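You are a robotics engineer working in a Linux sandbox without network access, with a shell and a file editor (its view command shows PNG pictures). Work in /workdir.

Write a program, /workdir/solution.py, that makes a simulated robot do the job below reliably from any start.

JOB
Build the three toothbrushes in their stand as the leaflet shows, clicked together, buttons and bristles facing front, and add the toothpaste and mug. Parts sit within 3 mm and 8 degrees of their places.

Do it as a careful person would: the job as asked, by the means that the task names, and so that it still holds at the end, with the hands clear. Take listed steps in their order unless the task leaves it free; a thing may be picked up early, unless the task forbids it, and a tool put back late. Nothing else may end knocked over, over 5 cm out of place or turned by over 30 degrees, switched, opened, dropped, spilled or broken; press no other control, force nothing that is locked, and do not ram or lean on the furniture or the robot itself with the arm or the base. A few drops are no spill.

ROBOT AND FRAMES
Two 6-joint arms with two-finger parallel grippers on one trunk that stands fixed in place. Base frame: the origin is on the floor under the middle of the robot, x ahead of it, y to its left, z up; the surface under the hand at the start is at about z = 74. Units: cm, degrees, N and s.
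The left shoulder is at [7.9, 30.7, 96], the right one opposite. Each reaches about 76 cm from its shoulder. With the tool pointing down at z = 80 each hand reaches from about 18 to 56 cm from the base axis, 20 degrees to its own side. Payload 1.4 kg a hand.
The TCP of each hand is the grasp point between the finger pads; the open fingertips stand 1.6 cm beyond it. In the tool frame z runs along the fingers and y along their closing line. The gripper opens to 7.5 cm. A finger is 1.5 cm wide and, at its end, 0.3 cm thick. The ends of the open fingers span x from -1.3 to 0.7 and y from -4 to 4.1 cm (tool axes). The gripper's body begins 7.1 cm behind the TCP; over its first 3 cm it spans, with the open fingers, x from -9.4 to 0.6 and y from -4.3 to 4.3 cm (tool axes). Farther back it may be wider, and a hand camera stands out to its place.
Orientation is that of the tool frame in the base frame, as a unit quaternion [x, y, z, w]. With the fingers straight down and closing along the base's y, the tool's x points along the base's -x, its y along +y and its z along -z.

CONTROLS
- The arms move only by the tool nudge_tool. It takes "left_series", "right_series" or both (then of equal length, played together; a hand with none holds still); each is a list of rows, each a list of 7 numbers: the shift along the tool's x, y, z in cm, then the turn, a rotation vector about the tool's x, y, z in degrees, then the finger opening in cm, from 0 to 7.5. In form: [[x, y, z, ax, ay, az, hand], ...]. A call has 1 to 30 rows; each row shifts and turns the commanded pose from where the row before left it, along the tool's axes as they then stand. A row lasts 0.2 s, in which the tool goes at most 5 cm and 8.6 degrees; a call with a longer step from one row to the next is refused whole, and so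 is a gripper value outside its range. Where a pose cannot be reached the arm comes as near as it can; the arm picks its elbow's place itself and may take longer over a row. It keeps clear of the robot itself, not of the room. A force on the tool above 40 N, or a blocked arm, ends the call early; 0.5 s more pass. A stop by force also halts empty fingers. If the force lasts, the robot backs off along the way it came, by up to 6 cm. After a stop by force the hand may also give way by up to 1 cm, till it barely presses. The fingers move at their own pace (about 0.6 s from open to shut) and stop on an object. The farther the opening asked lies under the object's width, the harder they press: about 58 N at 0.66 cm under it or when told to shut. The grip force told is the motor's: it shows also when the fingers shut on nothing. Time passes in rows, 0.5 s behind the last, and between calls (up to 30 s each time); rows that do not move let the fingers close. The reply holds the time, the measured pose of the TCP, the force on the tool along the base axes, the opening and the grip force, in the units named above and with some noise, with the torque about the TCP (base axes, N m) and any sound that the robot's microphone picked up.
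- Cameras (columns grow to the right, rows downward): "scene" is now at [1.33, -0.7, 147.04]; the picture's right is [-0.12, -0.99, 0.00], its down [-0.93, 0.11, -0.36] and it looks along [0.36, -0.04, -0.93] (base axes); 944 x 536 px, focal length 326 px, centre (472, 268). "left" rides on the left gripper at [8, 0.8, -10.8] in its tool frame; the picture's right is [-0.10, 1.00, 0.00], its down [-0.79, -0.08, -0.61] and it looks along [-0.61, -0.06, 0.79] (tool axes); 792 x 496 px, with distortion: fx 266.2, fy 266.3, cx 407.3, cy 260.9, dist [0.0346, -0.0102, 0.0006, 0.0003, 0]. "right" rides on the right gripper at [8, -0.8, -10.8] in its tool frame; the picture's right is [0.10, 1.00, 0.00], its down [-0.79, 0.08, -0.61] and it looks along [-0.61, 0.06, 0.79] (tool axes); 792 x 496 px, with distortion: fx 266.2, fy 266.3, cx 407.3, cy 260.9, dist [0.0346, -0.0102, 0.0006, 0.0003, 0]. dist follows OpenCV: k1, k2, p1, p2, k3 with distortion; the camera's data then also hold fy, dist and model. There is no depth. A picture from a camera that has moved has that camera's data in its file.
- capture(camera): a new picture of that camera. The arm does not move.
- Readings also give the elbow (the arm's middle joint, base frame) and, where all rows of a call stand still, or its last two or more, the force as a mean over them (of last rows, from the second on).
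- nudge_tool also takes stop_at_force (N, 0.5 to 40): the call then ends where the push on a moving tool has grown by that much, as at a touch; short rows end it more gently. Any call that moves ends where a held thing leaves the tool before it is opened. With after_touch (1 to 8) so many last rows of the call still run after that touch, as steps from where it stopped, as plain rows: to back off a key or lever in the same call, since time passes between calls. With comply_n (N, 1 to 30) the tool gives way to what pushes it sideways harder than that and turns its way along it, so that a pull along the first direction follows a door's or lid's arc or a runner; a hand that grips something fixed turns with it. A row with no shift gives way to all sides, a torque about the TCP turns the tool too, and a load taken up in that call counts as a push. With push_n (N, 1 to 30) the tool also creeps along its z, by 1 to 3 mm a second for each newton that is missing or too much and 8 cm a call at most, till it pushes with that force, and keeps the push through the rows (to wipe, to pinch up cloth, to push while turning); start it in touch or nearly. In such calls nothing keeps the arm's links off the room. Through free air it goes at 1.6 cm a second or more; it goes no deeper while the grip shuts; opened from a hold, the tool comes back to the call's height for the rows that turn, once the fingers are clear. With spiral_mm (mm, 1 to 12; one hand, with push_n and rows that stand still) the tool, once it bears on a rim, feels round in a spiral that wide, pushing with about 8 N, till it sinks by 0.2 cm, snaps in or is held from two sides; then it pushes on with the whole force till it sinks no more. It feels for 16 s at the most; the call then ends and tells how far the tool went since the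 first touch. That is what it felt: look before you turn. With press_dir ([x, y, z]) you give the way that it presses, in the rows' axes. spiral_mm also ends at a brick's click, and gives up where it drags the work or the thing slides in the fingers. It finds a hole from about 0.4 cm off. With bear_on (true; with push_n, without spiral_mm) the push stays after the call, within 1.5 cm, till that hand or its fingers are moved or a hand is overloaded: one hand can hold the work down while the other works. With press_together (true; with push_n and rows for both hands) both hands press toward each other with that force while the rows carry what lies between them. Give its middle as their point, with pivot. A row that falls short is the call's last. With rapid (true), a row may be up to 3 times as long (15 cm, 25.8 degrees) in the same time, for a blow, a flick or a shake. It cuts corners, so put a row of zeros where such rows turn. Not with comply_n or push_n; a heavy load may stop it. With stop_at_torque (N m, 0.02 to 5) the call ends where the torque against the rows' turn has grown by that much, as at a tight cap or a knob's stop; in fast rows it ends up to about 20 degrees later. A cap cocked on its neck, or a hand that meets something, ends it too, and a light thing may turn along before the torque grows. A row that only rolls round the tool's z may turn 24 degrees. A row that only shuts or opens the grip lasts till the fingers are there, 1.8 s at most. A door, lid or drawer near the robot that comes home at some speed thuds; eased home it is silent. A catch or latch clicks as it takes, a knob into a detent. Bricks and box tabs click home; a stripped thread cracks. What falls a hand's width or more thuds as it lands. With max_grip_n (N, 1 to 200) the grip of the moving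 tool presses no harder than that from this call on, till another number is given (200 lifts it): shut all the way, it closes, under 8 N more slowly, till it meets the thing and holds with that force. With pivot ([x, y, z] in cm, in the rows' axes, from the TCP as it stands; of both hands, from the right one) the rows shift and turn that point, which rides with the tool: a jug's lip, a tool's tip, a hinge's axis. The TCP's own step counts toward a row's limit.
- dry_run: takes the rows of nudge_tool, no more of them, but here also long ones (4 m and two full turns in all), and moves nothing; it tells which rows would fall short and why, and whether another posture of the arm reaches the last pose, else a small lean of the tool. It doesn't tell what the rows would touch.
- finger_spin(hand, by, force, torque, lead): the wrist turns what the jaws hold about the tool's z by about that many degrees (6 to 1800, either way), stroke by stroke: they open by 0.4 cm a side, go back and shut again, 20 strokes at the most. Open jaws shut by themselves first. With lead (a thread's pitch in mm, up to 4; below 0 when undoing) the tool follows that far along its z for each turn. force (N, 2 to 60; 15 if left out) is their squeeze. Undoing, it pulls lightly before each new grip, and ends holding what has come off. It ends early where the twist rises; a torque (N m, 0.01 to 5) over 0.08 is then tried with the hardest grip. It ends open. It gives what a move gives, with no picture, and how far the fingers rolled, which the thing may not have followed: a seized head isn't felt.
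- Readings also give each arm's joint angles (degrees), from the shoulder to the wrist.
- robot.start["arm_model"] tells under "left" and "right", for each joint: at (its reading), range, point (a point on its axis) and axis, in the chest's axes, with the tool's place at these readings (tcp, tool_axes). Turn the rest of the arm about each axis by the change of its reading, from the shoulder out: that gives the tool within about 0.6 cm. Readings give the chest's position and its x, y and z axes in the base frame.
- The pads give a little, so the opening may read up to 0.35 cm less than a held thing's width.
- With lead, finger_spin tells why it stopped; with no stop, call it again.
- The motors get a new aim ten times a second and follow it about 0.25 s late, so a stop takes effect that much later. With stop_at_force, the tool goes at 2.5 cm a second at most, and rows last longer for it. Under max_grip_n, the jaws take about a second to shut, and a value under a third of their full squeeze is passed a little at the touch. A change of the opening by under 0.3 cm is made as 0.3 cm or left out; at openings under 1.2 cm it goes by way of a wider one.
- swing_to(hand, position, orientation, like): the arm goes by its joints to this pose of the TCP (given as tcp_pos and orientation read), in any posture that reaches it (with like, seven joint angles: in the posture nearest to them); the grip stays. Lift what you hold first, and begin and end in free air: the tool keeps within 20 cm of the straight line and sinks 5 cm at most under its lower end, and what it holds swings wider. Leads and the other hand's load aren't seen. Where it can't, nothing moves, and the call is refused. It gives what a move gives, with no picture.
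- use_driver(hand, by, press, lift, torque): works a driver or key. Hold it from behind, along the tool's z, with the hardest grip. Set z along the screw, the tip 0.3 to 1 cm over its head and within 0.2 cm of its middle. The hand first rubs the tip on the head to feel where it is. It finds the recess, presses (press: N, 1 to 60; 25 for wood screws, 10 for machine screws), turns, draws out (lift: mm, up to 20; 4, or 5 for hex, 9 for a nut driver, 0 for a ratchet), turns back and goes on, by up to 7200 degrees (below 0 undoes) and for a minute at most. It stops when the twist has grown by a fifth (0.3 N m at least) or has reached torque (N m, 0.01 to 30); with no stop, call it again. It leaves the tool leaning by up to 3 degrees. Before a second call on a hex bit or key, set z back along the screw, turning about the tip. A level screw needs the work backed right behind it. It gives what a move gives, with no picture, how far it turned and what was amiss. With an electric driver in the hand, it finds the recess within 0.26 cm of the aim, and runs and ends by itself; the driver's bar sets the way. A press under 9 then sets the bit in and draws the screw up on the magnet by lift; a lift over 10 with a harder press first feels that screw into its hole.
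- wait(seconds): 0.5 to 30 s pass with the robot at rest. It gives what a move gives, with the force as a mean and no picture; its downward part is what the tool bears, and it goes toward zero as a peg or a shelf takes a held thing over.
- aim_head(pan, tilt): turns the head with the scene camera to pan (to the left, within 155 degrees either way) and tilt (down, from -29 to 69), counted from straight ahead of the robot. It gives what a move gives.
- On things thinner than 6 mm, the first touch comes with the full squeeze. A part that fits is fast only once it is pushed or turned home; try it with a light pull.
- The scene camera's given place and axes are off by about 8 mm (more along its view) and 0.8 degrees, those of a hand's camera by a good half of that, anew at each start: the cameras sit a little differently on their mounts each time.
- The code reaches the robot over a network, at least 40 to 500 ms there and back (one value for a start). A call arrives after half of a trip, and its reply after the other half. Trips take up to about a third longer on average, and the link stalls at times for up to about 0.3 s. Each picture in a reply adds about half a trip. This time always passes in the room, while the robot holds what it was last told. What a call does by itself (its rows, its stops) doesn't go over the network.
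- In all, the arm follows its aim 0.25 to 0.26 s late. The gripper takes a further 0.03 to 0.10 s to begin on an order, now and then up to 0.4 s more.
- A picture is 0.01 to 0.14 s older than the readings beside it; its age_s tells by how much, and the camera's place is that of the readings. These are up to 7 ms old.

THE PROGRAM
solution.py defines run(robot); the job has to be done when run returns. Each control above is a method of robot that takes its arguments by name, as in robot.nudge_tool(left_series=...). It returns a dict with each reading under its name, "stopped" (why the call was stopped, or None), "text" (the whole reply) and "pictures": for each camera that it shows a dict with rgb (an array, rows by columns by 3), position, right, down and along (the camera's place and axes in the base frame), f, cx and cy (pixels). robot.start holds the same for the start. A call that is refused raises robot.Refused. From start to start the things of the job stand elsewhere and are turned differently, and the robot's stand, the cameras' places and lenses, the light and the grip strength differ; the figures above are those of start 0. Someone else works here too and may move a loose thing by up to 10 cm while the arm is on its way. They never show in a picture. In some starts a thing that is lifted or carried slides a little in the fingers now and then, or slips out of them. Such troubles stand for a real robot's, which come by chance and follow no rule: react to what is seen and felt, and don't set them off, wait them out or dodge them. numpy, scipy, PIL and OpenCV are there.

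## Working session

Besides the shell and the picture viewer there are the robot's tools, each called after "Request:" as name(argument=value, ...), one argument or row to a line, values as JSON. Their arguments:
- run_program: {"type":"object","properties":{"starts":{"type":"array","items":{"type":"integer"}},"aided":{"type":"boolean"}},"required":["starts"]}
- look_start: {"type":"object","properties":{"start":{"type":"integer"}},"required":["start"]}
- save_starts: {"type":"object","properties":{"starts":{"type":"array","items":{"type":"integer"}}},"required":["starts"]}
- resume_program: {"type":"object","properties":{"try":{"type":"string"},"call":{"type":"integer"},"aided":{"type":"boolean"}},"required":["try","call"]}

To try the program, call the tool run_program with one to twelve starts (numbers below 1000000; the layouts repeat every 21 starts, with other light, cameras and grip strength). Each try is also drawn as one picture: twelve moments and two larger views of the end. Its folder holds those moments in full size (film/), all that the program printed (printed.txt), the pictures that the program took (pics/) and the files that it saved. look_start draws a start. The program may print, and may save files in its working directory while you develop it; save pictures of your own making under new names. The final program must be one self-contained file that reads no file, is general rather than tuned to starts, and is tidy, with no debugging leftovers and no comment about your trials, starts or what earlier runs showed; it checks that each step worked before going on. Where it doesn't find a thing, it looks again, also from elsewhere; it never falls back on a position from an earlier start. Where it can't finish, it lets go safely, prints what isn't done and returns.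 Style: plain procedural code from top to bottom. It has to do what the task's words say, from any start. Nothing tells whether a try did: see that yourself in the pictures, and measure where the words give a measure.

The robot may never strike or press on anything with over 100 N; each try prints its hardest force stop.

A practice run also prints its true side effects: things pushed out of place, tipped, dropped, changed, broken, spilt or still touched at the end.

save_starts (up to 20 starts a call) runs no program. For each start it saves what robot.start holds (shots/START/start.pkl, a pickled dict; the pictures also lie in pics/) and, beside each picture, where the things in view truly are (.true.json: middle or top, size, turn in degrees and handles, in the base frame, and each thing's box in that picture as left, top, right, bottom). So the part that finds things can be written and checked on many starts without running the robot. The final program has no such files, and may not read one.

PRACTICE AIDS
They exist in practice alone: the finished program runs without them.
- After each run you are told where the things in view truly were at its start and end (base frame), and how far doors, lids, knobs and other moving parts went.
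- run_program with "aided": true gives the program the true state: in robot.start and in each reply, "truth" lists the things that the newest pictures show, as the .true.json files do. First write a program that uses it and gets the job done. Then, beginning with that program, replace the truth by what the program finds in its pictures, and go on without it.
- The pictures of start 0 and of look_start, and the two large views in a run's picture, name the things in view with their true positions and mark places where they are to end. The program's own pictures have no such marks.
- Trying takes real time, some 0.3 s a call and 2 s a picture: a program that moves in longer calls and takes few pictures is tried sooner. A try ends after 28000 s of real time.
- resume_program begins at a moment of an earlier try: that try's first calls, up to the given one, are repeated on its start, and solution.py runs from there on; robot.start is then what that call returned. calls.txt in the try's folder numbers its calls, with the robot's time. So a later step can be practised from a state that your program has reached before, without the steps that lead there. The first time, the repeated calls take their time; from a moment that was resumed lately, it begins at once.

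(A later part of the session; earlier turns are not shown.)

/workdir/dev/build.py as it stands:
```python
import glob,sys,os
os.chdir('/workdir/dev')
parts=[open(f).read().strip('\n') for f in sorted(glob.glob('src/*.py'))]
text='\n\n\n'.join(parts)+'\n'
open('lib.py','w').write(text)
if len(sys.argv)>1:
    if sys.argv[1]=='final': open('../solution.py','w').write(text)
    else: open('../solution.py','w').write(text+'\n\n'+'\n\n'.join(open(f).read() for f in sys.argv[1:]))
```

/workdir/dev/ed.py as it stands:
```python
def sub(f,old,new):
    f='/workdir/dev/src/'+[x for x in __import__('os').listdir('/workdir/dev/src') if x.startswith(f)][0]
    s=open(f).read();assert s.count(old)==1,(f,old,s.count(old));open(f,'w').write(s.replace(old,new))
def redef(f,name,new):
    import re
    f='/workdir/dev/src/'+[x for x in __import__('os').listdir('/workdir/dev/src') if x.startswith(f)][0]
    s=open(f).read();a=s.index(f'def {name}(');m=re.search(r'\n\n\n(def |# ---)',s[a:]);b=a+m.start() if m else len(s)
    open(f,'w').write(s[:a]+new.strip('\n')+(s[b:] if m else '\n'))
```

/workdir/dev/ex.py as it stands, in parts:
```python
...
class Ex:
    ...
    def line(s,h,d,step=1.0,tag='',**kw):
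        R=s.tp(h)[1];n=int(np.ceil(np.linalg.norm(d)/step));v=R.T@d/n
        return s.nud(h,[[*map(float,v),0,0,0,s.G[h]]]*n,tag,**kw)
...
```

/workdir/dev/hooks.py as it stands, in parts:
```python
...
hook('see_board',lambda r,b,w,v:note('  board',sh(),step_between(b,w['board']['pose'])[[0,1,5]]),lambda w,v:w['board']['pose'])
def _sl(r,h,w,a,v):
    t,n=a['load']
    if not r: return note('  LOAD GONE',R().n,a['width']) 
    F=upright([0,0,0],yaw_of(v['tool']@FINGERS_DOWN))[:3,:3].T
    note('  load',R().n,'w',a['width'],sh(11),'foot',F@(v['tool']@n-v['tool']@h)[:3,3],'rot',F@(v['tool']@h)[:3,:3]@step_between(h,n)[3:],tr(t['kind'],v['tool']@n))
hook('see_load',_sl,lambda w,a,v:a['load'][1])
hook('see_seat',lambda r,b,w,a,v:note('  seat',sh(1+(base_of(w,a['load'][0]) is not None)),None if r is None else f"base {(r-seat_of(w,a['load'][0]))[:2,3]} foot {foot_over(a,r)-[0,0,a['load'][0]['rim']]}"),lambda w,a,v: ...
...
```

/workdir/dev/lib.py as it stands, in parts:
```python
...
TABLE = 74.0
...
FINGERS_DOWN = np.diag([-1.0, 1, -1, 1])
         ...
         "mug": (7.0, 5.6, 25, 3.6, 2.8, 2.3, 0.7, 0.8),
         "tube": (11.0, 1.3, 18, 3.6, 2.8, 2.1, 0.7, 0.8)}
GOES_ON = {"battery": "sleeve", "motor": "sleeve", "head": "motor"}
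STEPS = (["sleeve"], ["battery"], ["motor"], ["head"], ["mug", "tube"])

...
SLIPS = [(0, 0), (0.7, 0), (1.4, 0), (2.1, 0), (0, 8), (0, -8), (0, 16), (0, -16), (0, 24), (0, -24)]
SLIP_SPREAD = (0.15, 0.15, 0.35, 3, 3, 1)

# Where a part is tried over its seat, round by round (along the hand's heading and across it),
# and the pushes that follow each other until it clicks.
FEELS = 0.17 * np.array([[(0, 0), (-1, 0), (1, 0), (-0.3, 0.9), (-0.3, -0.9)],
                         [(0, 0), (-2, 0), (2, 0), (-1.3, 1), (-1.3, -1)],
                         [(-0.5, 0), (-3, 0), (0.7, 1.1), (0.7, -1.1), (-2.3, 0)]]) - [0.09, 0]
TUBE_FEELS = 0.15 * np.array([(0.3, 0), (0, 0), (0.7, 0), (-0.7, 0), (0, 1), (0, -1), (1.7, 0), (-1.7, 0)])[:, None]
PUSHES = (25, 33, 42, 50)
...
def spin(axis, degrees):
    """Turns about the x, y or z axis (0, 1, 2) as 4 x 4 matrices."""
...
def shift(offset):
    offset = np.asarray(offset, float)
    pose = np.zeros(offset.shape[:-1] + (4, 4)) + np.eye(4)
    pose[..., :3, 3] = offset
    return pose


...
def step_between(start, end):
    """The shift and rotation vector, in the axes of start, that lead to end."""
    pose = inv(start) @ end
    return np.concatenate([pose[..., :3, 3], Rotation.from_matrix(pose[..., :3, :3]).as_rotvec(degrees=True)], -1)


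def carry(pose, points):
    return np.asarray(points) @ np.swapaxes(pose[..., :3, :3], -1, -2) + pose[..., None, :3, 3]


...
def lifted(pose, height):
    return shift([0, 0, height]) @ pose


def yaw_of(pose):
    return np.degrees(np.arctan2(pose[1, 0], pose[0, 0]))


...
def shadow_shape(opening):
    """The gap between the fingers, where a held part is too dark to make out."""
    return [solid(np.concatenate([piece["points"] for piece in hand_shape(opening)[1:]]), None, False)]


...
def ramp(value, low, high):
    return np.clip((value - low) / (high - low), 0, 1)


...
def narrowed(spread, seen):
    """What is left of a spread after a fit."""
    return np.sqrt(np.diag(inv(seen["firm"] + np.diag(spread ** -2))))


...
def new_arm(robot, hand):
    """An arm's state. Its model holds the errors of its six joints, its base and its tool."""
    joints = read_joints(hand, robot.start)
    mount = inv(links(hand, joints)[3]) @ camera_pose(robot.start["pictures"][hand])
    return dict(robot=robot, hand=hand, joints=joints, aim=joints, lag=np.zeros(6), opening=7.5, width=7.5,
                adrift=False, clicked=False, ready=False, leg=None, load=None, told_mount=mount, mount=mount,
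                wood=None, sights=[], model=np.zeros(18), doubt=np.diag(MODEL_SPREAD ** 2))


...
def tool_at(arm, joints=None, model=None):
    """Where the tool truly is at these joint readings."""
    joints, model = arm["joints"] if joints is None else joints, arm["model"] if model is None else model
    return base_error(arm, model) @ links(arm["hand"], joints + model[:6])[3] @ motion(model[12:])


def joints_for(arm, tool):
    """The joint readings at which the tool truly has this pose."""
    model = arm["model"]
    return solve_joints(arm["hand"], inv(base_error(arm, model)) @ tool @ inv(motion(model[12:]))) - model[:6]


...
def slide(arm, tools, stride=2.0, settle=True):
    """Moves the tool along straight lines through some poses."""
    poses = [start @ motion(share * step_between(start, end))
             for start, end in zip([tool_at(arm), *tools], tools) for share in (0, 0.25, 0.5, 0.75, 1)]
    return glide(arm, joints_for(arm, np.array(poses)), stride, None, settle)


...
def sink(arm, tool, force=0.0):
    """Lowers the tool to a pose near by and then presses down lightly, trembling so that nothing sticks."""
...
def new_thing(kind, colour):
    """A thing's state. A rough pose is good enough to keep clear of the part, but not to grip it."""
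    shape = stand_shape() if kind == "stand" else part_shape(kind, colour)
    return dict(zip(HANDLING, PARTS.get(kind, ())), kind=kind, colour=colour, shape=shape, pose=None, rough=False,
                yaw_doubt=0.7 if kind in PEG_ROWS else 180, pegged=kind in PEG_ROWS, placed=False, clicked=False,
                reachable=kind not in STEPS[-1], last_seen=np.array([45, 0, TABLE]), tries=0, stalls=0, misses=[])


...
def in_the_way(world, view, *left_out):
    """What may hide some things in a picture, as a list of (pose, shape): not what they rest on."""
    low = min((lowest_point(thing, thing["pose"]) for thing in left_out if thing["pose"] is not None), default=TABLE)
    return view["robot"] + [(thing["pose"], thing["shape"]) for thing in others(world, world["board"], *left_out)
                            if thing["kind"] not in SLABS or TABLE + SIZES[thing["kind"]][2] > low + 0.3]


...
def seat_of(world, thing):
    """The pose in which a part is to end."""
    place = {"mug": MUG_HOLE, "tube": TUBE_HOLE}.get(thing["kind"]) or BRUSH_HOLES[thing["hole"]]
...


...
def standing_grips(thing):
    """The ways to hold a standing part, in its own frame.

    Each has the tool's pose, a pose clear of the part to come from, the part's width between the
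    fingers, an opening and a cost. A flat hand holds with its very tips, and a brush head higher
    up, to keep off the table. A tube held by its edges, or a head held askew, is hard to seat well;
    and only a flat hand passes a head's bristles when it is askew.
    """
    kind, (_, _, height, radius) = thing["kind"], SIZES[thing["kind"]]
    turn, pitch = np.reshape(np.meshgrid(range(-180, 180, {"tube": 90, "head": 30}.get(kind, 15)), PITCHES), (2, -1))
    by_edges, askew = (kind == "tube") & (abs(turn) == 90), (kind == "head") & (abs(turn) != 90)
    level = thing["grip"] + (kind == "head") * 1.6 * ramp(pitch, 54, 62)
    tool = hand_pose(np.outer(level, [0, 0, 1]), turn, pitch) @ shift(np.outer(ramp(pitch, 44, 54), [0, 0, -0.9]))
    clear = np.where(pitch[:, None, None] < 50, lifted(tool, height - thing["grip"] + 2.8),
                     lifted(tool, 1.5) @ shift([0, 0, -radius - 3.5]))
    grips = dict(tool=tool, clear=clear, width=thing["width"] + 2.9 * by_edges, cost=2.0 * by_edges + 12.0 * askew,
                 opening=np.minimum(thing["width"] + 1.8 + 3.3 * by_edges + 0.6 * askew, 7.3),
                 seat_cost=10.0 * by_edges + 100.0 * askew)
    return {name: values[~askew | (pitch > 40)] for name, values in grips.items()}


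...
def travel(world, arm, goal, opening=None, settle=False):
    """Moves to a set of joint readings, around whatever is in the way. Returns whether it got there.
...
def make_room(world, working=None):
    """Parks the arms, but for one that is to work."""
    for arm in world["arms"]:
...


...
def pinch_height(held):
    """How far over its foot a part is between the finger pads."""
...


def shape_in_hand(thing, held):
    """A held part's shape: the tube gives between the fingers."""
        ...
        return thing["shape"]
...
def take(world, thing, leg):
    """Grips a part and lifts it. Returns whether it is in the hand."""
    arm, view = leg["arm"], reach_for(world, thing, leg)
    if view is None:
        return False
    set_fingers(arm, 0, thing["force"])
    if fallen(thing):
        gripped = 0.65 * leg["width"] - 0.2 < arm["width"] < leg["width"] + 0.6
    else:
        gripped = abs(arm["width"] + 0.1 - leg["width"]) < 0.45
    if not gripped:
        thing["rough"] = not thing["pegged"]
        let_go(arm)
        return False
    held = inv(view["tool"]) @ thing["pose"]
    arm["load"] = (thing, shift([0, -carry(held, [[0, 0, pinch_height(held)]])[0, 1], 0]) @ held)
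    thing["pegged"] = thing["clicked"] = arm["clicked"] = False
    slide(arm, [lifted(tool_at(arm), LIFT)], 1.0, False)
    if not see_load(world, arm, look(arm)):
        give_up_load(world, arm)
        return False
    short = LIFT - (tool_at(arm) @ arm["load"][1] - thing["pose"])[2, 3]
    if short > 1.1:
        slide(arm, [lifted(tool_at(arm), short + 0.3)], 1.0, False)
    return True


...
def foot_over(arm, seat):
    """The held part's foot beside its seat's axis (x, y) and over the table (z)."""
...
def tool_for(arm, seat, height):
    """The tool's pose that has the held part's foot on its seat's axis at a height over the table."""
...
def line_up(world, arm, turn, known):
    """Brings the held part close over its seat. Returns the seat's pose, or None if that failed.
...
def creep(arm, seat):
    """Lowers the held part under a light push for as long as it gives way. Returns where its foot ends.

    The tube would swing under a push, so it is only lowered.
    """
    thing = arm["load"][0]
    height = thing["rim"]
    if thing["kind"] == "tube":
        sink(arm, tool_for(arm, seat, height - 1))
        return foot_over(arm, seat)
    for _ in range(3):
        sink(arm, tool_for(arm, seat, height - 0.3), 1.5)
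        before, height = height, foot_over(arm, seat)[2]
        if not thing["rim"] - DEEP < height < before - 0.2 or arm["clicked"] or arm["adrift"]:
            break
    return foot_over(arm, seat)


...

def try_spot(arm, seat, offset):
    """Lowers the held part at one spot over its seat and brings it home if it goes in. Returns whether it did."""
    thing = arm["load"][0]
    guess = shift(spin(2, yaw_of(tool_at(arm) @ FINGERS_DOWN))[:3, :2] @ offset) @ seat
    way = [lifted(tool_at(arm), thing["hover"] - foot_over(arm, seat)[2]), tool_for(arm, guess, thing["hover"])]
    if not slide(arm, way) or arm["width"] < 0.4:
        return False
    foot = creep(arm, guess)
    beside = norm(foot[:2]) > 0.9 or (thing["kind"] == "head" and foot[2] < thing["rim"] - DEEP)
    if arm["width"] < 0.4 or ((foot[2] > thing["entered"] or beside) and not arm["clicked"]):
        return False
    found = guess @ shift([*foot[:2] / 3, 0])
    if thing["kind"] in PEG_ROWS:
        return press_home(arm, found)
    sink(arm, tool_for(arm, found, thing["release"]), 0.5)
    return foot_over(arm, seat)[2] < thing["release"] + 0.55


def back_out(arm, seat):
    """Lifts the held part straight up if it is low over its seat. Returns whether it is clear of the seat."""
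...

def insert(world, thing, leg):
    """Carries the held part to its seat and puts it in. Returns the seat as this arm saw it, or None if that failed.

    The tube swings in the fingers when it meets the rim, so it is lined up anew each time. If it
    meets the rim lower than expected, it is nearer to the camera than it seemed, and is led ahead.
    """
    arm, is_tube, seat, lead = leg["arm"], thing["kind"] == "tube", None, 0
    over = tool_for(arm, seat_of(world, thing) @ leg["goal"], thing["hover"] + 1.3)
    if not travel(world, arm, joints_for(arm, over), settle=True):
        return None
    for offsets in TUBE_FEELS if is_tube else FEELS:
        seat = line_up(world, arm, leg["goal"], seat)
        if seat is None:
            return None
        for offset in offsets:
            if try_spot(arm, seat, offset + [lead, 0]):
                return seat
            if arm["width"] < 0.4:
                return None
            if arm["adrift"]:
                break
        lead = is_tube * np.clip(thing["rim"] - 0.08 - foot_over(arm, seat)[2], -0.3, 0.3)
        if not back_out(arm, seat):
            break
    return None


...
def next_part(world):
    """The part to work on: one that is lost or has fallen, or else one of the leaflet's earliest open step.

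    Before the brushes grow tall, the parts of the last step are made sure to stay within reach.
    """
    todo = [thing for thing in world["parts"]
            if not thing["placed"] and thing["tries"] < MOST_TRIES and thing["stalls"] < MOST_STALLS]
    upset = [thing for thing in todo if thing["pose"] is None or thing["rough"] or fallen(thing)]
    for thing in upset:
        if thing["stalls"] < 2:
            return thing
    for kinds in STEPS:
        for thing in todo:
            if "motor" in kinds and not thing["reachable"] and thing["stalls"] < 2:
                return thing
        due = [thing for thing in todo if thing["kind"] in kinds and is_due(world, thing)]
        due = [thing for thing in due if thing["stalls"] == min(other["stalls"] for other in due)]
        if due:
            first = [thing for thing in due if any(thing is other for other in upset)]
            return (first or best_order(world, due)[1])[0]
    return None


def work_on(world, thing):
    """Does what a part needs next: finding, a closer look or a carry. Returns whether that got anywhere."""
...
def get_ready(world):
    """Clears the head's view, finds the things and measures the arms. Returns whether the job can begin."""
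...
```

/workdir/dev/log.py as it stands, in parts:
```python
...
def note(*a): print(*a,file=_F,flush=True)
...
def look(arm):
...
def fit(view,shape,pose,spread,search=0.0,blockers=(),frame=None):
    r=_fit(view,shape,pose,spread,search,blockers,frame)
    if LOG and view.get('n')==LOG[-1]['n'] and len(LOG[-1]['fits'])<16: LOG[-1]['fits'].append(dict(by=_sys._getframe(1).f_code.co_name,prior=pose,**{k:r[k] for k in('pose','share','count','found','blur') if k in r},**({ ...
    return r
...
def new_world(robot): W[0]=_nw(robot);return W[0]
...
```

```bash
cd /workdir/dev; cat > e.py <<'E'
from ed import *
sub('00','''["head"], ["mug", "tube"])''','''["head"], ["tube"], ["mug"])''')
sub('50','''reachable=kind not in STEPS[-1], last_seen''','''reachable=kind not in ("tube", "mug"), last_seen''')
sub('50','''last_seen=np.array([45, 0, TABLE]), tries=0, stalls=0, misses=[])''','''last_seen=np.array([45, 0, TABLE]), tries=0, stalls=0,
                misses=[])''')
sub('90','''Before the brushes grow tall, the parts of the last step are made sure to stay within reach.''','''Before the brushes grow tall, the tube and the mug are made sure to stay within reach.''')
sub('00','''SLIP_SPREAD = (0.15, 0.15, 0.35, 3, 3, 1)
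''','''SLIP_SPREAD = (0.15, 0.15, 0.35, 3, 3, 1)
SWINGS, SWING_SPREAD = [(0, swing) for swing in range(-49, 50, 7)], (0.05, 0.15, 0.03, 2, 3, 1)
''')
sub('00','''TUBE_FEELS = 0.15 * np.array([(0.3, 0), (0, 0), (0.7, 0), (-0.7, 0), (0, 1), (0, -1), (1.7, 0), (-1.7, 0)])[:, None]''',
'''TUBE_FEELS = 0.1 * np.array([(-1, 0), (-4, 0), (2, 0), (-7, 0), (-2, 2), (-2, -2), (5, 0), (-1, 0)])[:, None]''')
sub('00','''"tube": (11.0, 1.3, 18, 3.6, 2.8, 2.1, 0.7, 0.8)''','''"tube": (11.0, 1.3, 18, 3.6, 2.8, 2.3, 0.7, 0.8)''')
sub('40','''opening=7.5, width=7.5,
                adrift=False, clicked=False, ready=False, leg=None, load=None, told_mount=mount, mount=mount,
                wood=None, sights=[],''','''opening=7.5, width=7.5,
                pinch=7.5, adrift=False, clicked=False, ready=False, leg=None, load=None, told_mount=mount,
                mount=mount, wood=None, sights=[],''')
redef('80','see_load','''
def pinch_frame(view, held):
    """The place where a part is held, with z along the part and y along the fingers' closing line."""
    return view["tool"] @ held @ shift([0, 0, pinch_height(held)]) @ spin(2, yaw_of(inv(held) @ spin(2, 90)) - 90)


def fit_load(world, arm, view, spread, search, drop=0, swing=0):
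    """Fits the held part to a picture, starting from a guess of how far it has slid down and swung."""
    thing, held = arm["load"]
    blockers = [*in_the_way(world, view, thing), (view["tool"], shadow_shape(arm["width"]))]
    frame = pinch_frame(view, held)
    slipped = lifted(frame, -drop) @ spin(1, swing)
    pose = slipped @ inv(frame) @ view["tool"] @ held
    return fit(view, shape_in_hand(thing, held), pose, spread, search, blockers, slipped)


def see_load(world, arm, view):
    """Measures how the part sits in the hand. Returns whether it is still there.

    A part that fits badly may have slid down or swung between the pads; that is believed only as
    far as the picture settles it. The tube swings easily, but being tapered it has slid only if
    the opening has changed.
    """
    thing, held = arm["load"]
    if arm["width"] < 0.4:
        return False
    hinged = thing["kind"] == "tube" and abs(arm["width"] - arm["pinch"]) < 0.1
    slips, spread = (SWINGS, np.array(SWING_SPREAD)) if hinged else (SLIPS, np.array(SLIP_SPREAD))
    frame, yaw = pinch_frame(view, held), 1 if thing["kind"] in ("motor", "tube") else 0.01
    best = fit_load(world, arm, view, [0.05, 0.15, 0.03, 2, 1, 1] if hinged else [0.05, 0.15, 0.06, 2, 0.4, yaw], 0.6)
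    for drop, swing in slips * int(best["share"] < 0.88):
        seen = fit_load(world, arm, view, spread, 1.0, drop, swing)
        if seen["count"]:
            step, doubt = step_between(frame, seen["pose"] @ inv(view["tool"] @ held) @ frame), narrowed(spread, seen)
            seen["share"] -= 0.1 + 0.02 * drop + 0.007 * abs(step[4]) * doubt[4]
            if seen["share"] > best["share"] and doubt[2] < 0.16 and (frame[:3, :3] @ step[:3])[2] < 0.4:
                best = seen
    if best["share"] > 0.35:
        arm.update(load=(thing, inv(view["tool"]) @ best["pose"]), pinch=arm["width"])
    return True
''')
sub('80','''    arm["load"] = (thing, shift([0, -carry(held, [[0, 0, pinch_height(held)]])[0, 1], 0]) @ held)
''','''    arm.update(load=(thing, shift([0, -carry(held, [[0, 0, pinch_height(held)]])[0, 1], 0]) @ held), pinch=arm["width"])
''')
sub('80','sink(arm, tool_for(arm, seat, height - 1))','sink(arm, tool_for(arm, seat, height - 0.8))')
sub('80','''def try_spot(arm, seat, offset):
    """Lowers the held part at one spot over its seat and brings it home if it goes in. Returns whether it did."""
''','''def try_spot(world, arm, seat, offset):
    """Lowers the held part at one spot over its seat and brings it home if it goes in. Returns whether it did.

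    The tube may swing aside instead of going in, so that is checked by sight.
    """
''')
sub('80','''    return foot_over(arm, seat)[2] < thing["release"] + 0.55
''','''    if foot_over(arm, seat)[2] > thing["release"] + 0.55:
        return False
    return thing["kind"] != "tube" or fit_load(world, arm, look(arm), [0.2, 0.2, 0.2, 2, 3, 2], 0.8)["share"] > 0.6
''')
redef('80','insert','''
def insert(world, thing, leg):
    """Carries the held part to its seat and puts it in. Returns the seat as this arm saw it, or None if that failed.

    The tube swings in the fingers when it meets the rim, so it is lined up anew for each try.
    """
    arm, seat = leg["arm"], None
    over = tool_for(arm, seat_of(world, thing) @ leg["goal"], thing["hover"] + 1.3)
    if not travel(world, arm, joints_for(arm, over), settle=True):
        return None
    for offsets in TUBE_FEELS if thing["kind"] == "tube" else FEELS:
        seat = line_up(world, arm, leg["goal"], seat)
        if seat is None:
            return None
        for offset in offsets:
            if try_spot(world, arm, seat, offset):
                return seat
            if arm["width"] < 0.4:
                return None
            if arm["adrift"]:
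                break
        if not back_out(arm, seat):
            break
    return None
''')
sub('61','''    level = thing["grip"] + (kind == "head") * 1.6 * ramp(pitch, 54, 62)
''','''    level = thing["grip"] + (kind == "head") * 1.6 * ramp(pitch, 54, 62) - 1.7 * by_edges
''')
E
python3 e.py; cat > x13.py <<'E'
# tube-only harness with ghost brushes; scans the capture window before the real insertion
import random
SCAN=[(-.1,0),(.2,0),(-.4,0),(.5,0),(-.7,0),(-.1,.25),(-.1,-.25),(-.1,0)]
_ins=insert
def insert(w,t,leg):
    a=leg['arm'];seat=None
    travel(w,a,joints_for(a,tool_for(a,seat_of(w,t)@leg['goal'],t['hover']+1.3)),settle=True)
    for off in SCAN:
        h0=a['load'][1];seat=line_up(w,a,leg['goal'],seat)
        if seat is None: note('@ no seat');return None
        g=shift(spin(2,yaw_of(tool_at(a)@FINGERS_DOWN))[:3,:2]@off)@seat
        slide(a,[tool_for(a,g,t['hover'])]);f=creep(a,g);F=spin(2,-yaw_of(tool_at(a)@FINGERS_DOWN))[:3,:3]
        note('@',off,'IN ' if f[2]<t['entered'] else 'out',F@seat[:3,:3]@foot_over(a,seat)-[0,0,2.8],f"swung before {step_between(inv(h0),inv(a['load'][1]))[4]:.1f} pitch {np.degrees(np.arcsin(-tool_at(a)[2,0])):.0f} w {a['width']}")
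        if a['width']<.4: return None
        back_out(a,seat)
    return _ins(w,t,leg)
def _go(robot):
    global survey
    w=new_world(robot);get_ready(w);survey=lambda w:None
    for t in w['parts'][:12]:
        if t['pose'] is not None: w['things'].append(dict(t))
        t.update(pose=seat_of(w,t),placed=True,clicked=True,rough=False,pegged=False)
    t=w['parts'][-1];t['reachable']=True;t['force']=random.choice(FORCES);print('force',t['force']);note('@ force',t['force'])
    for _ in range(8):
        if t['placed']: break
        work_on(w,t)
    print('placed',t['placed']);make_room(w)
_run=_go;FINAL=False
FORCES=[18,18,26,34]
E
sed -i "s/^def _sl(r,h,w,a,v):/hook('fit_load',lambda r,b,w,a,v,s,*_:s[0]==.2 and note('  TUBE IN',round(r['share'],2)))\ndef _sl(r,h,w,a,v):/" hooks.py
sed -i "s/len(LOG\[-1\]\['fits'\])<16/len(LOG[-1]['fits'])<22/" log.py; sed -i "s/sh(11)/sh(16)/" hooks.py
python3 build.py log.py hooks.py x13.py; python3 -c "import sys;sys.path.insert(0,'/workdir');import os;os.chdir('/tmp');import solution"
```

```text
(no output)
```

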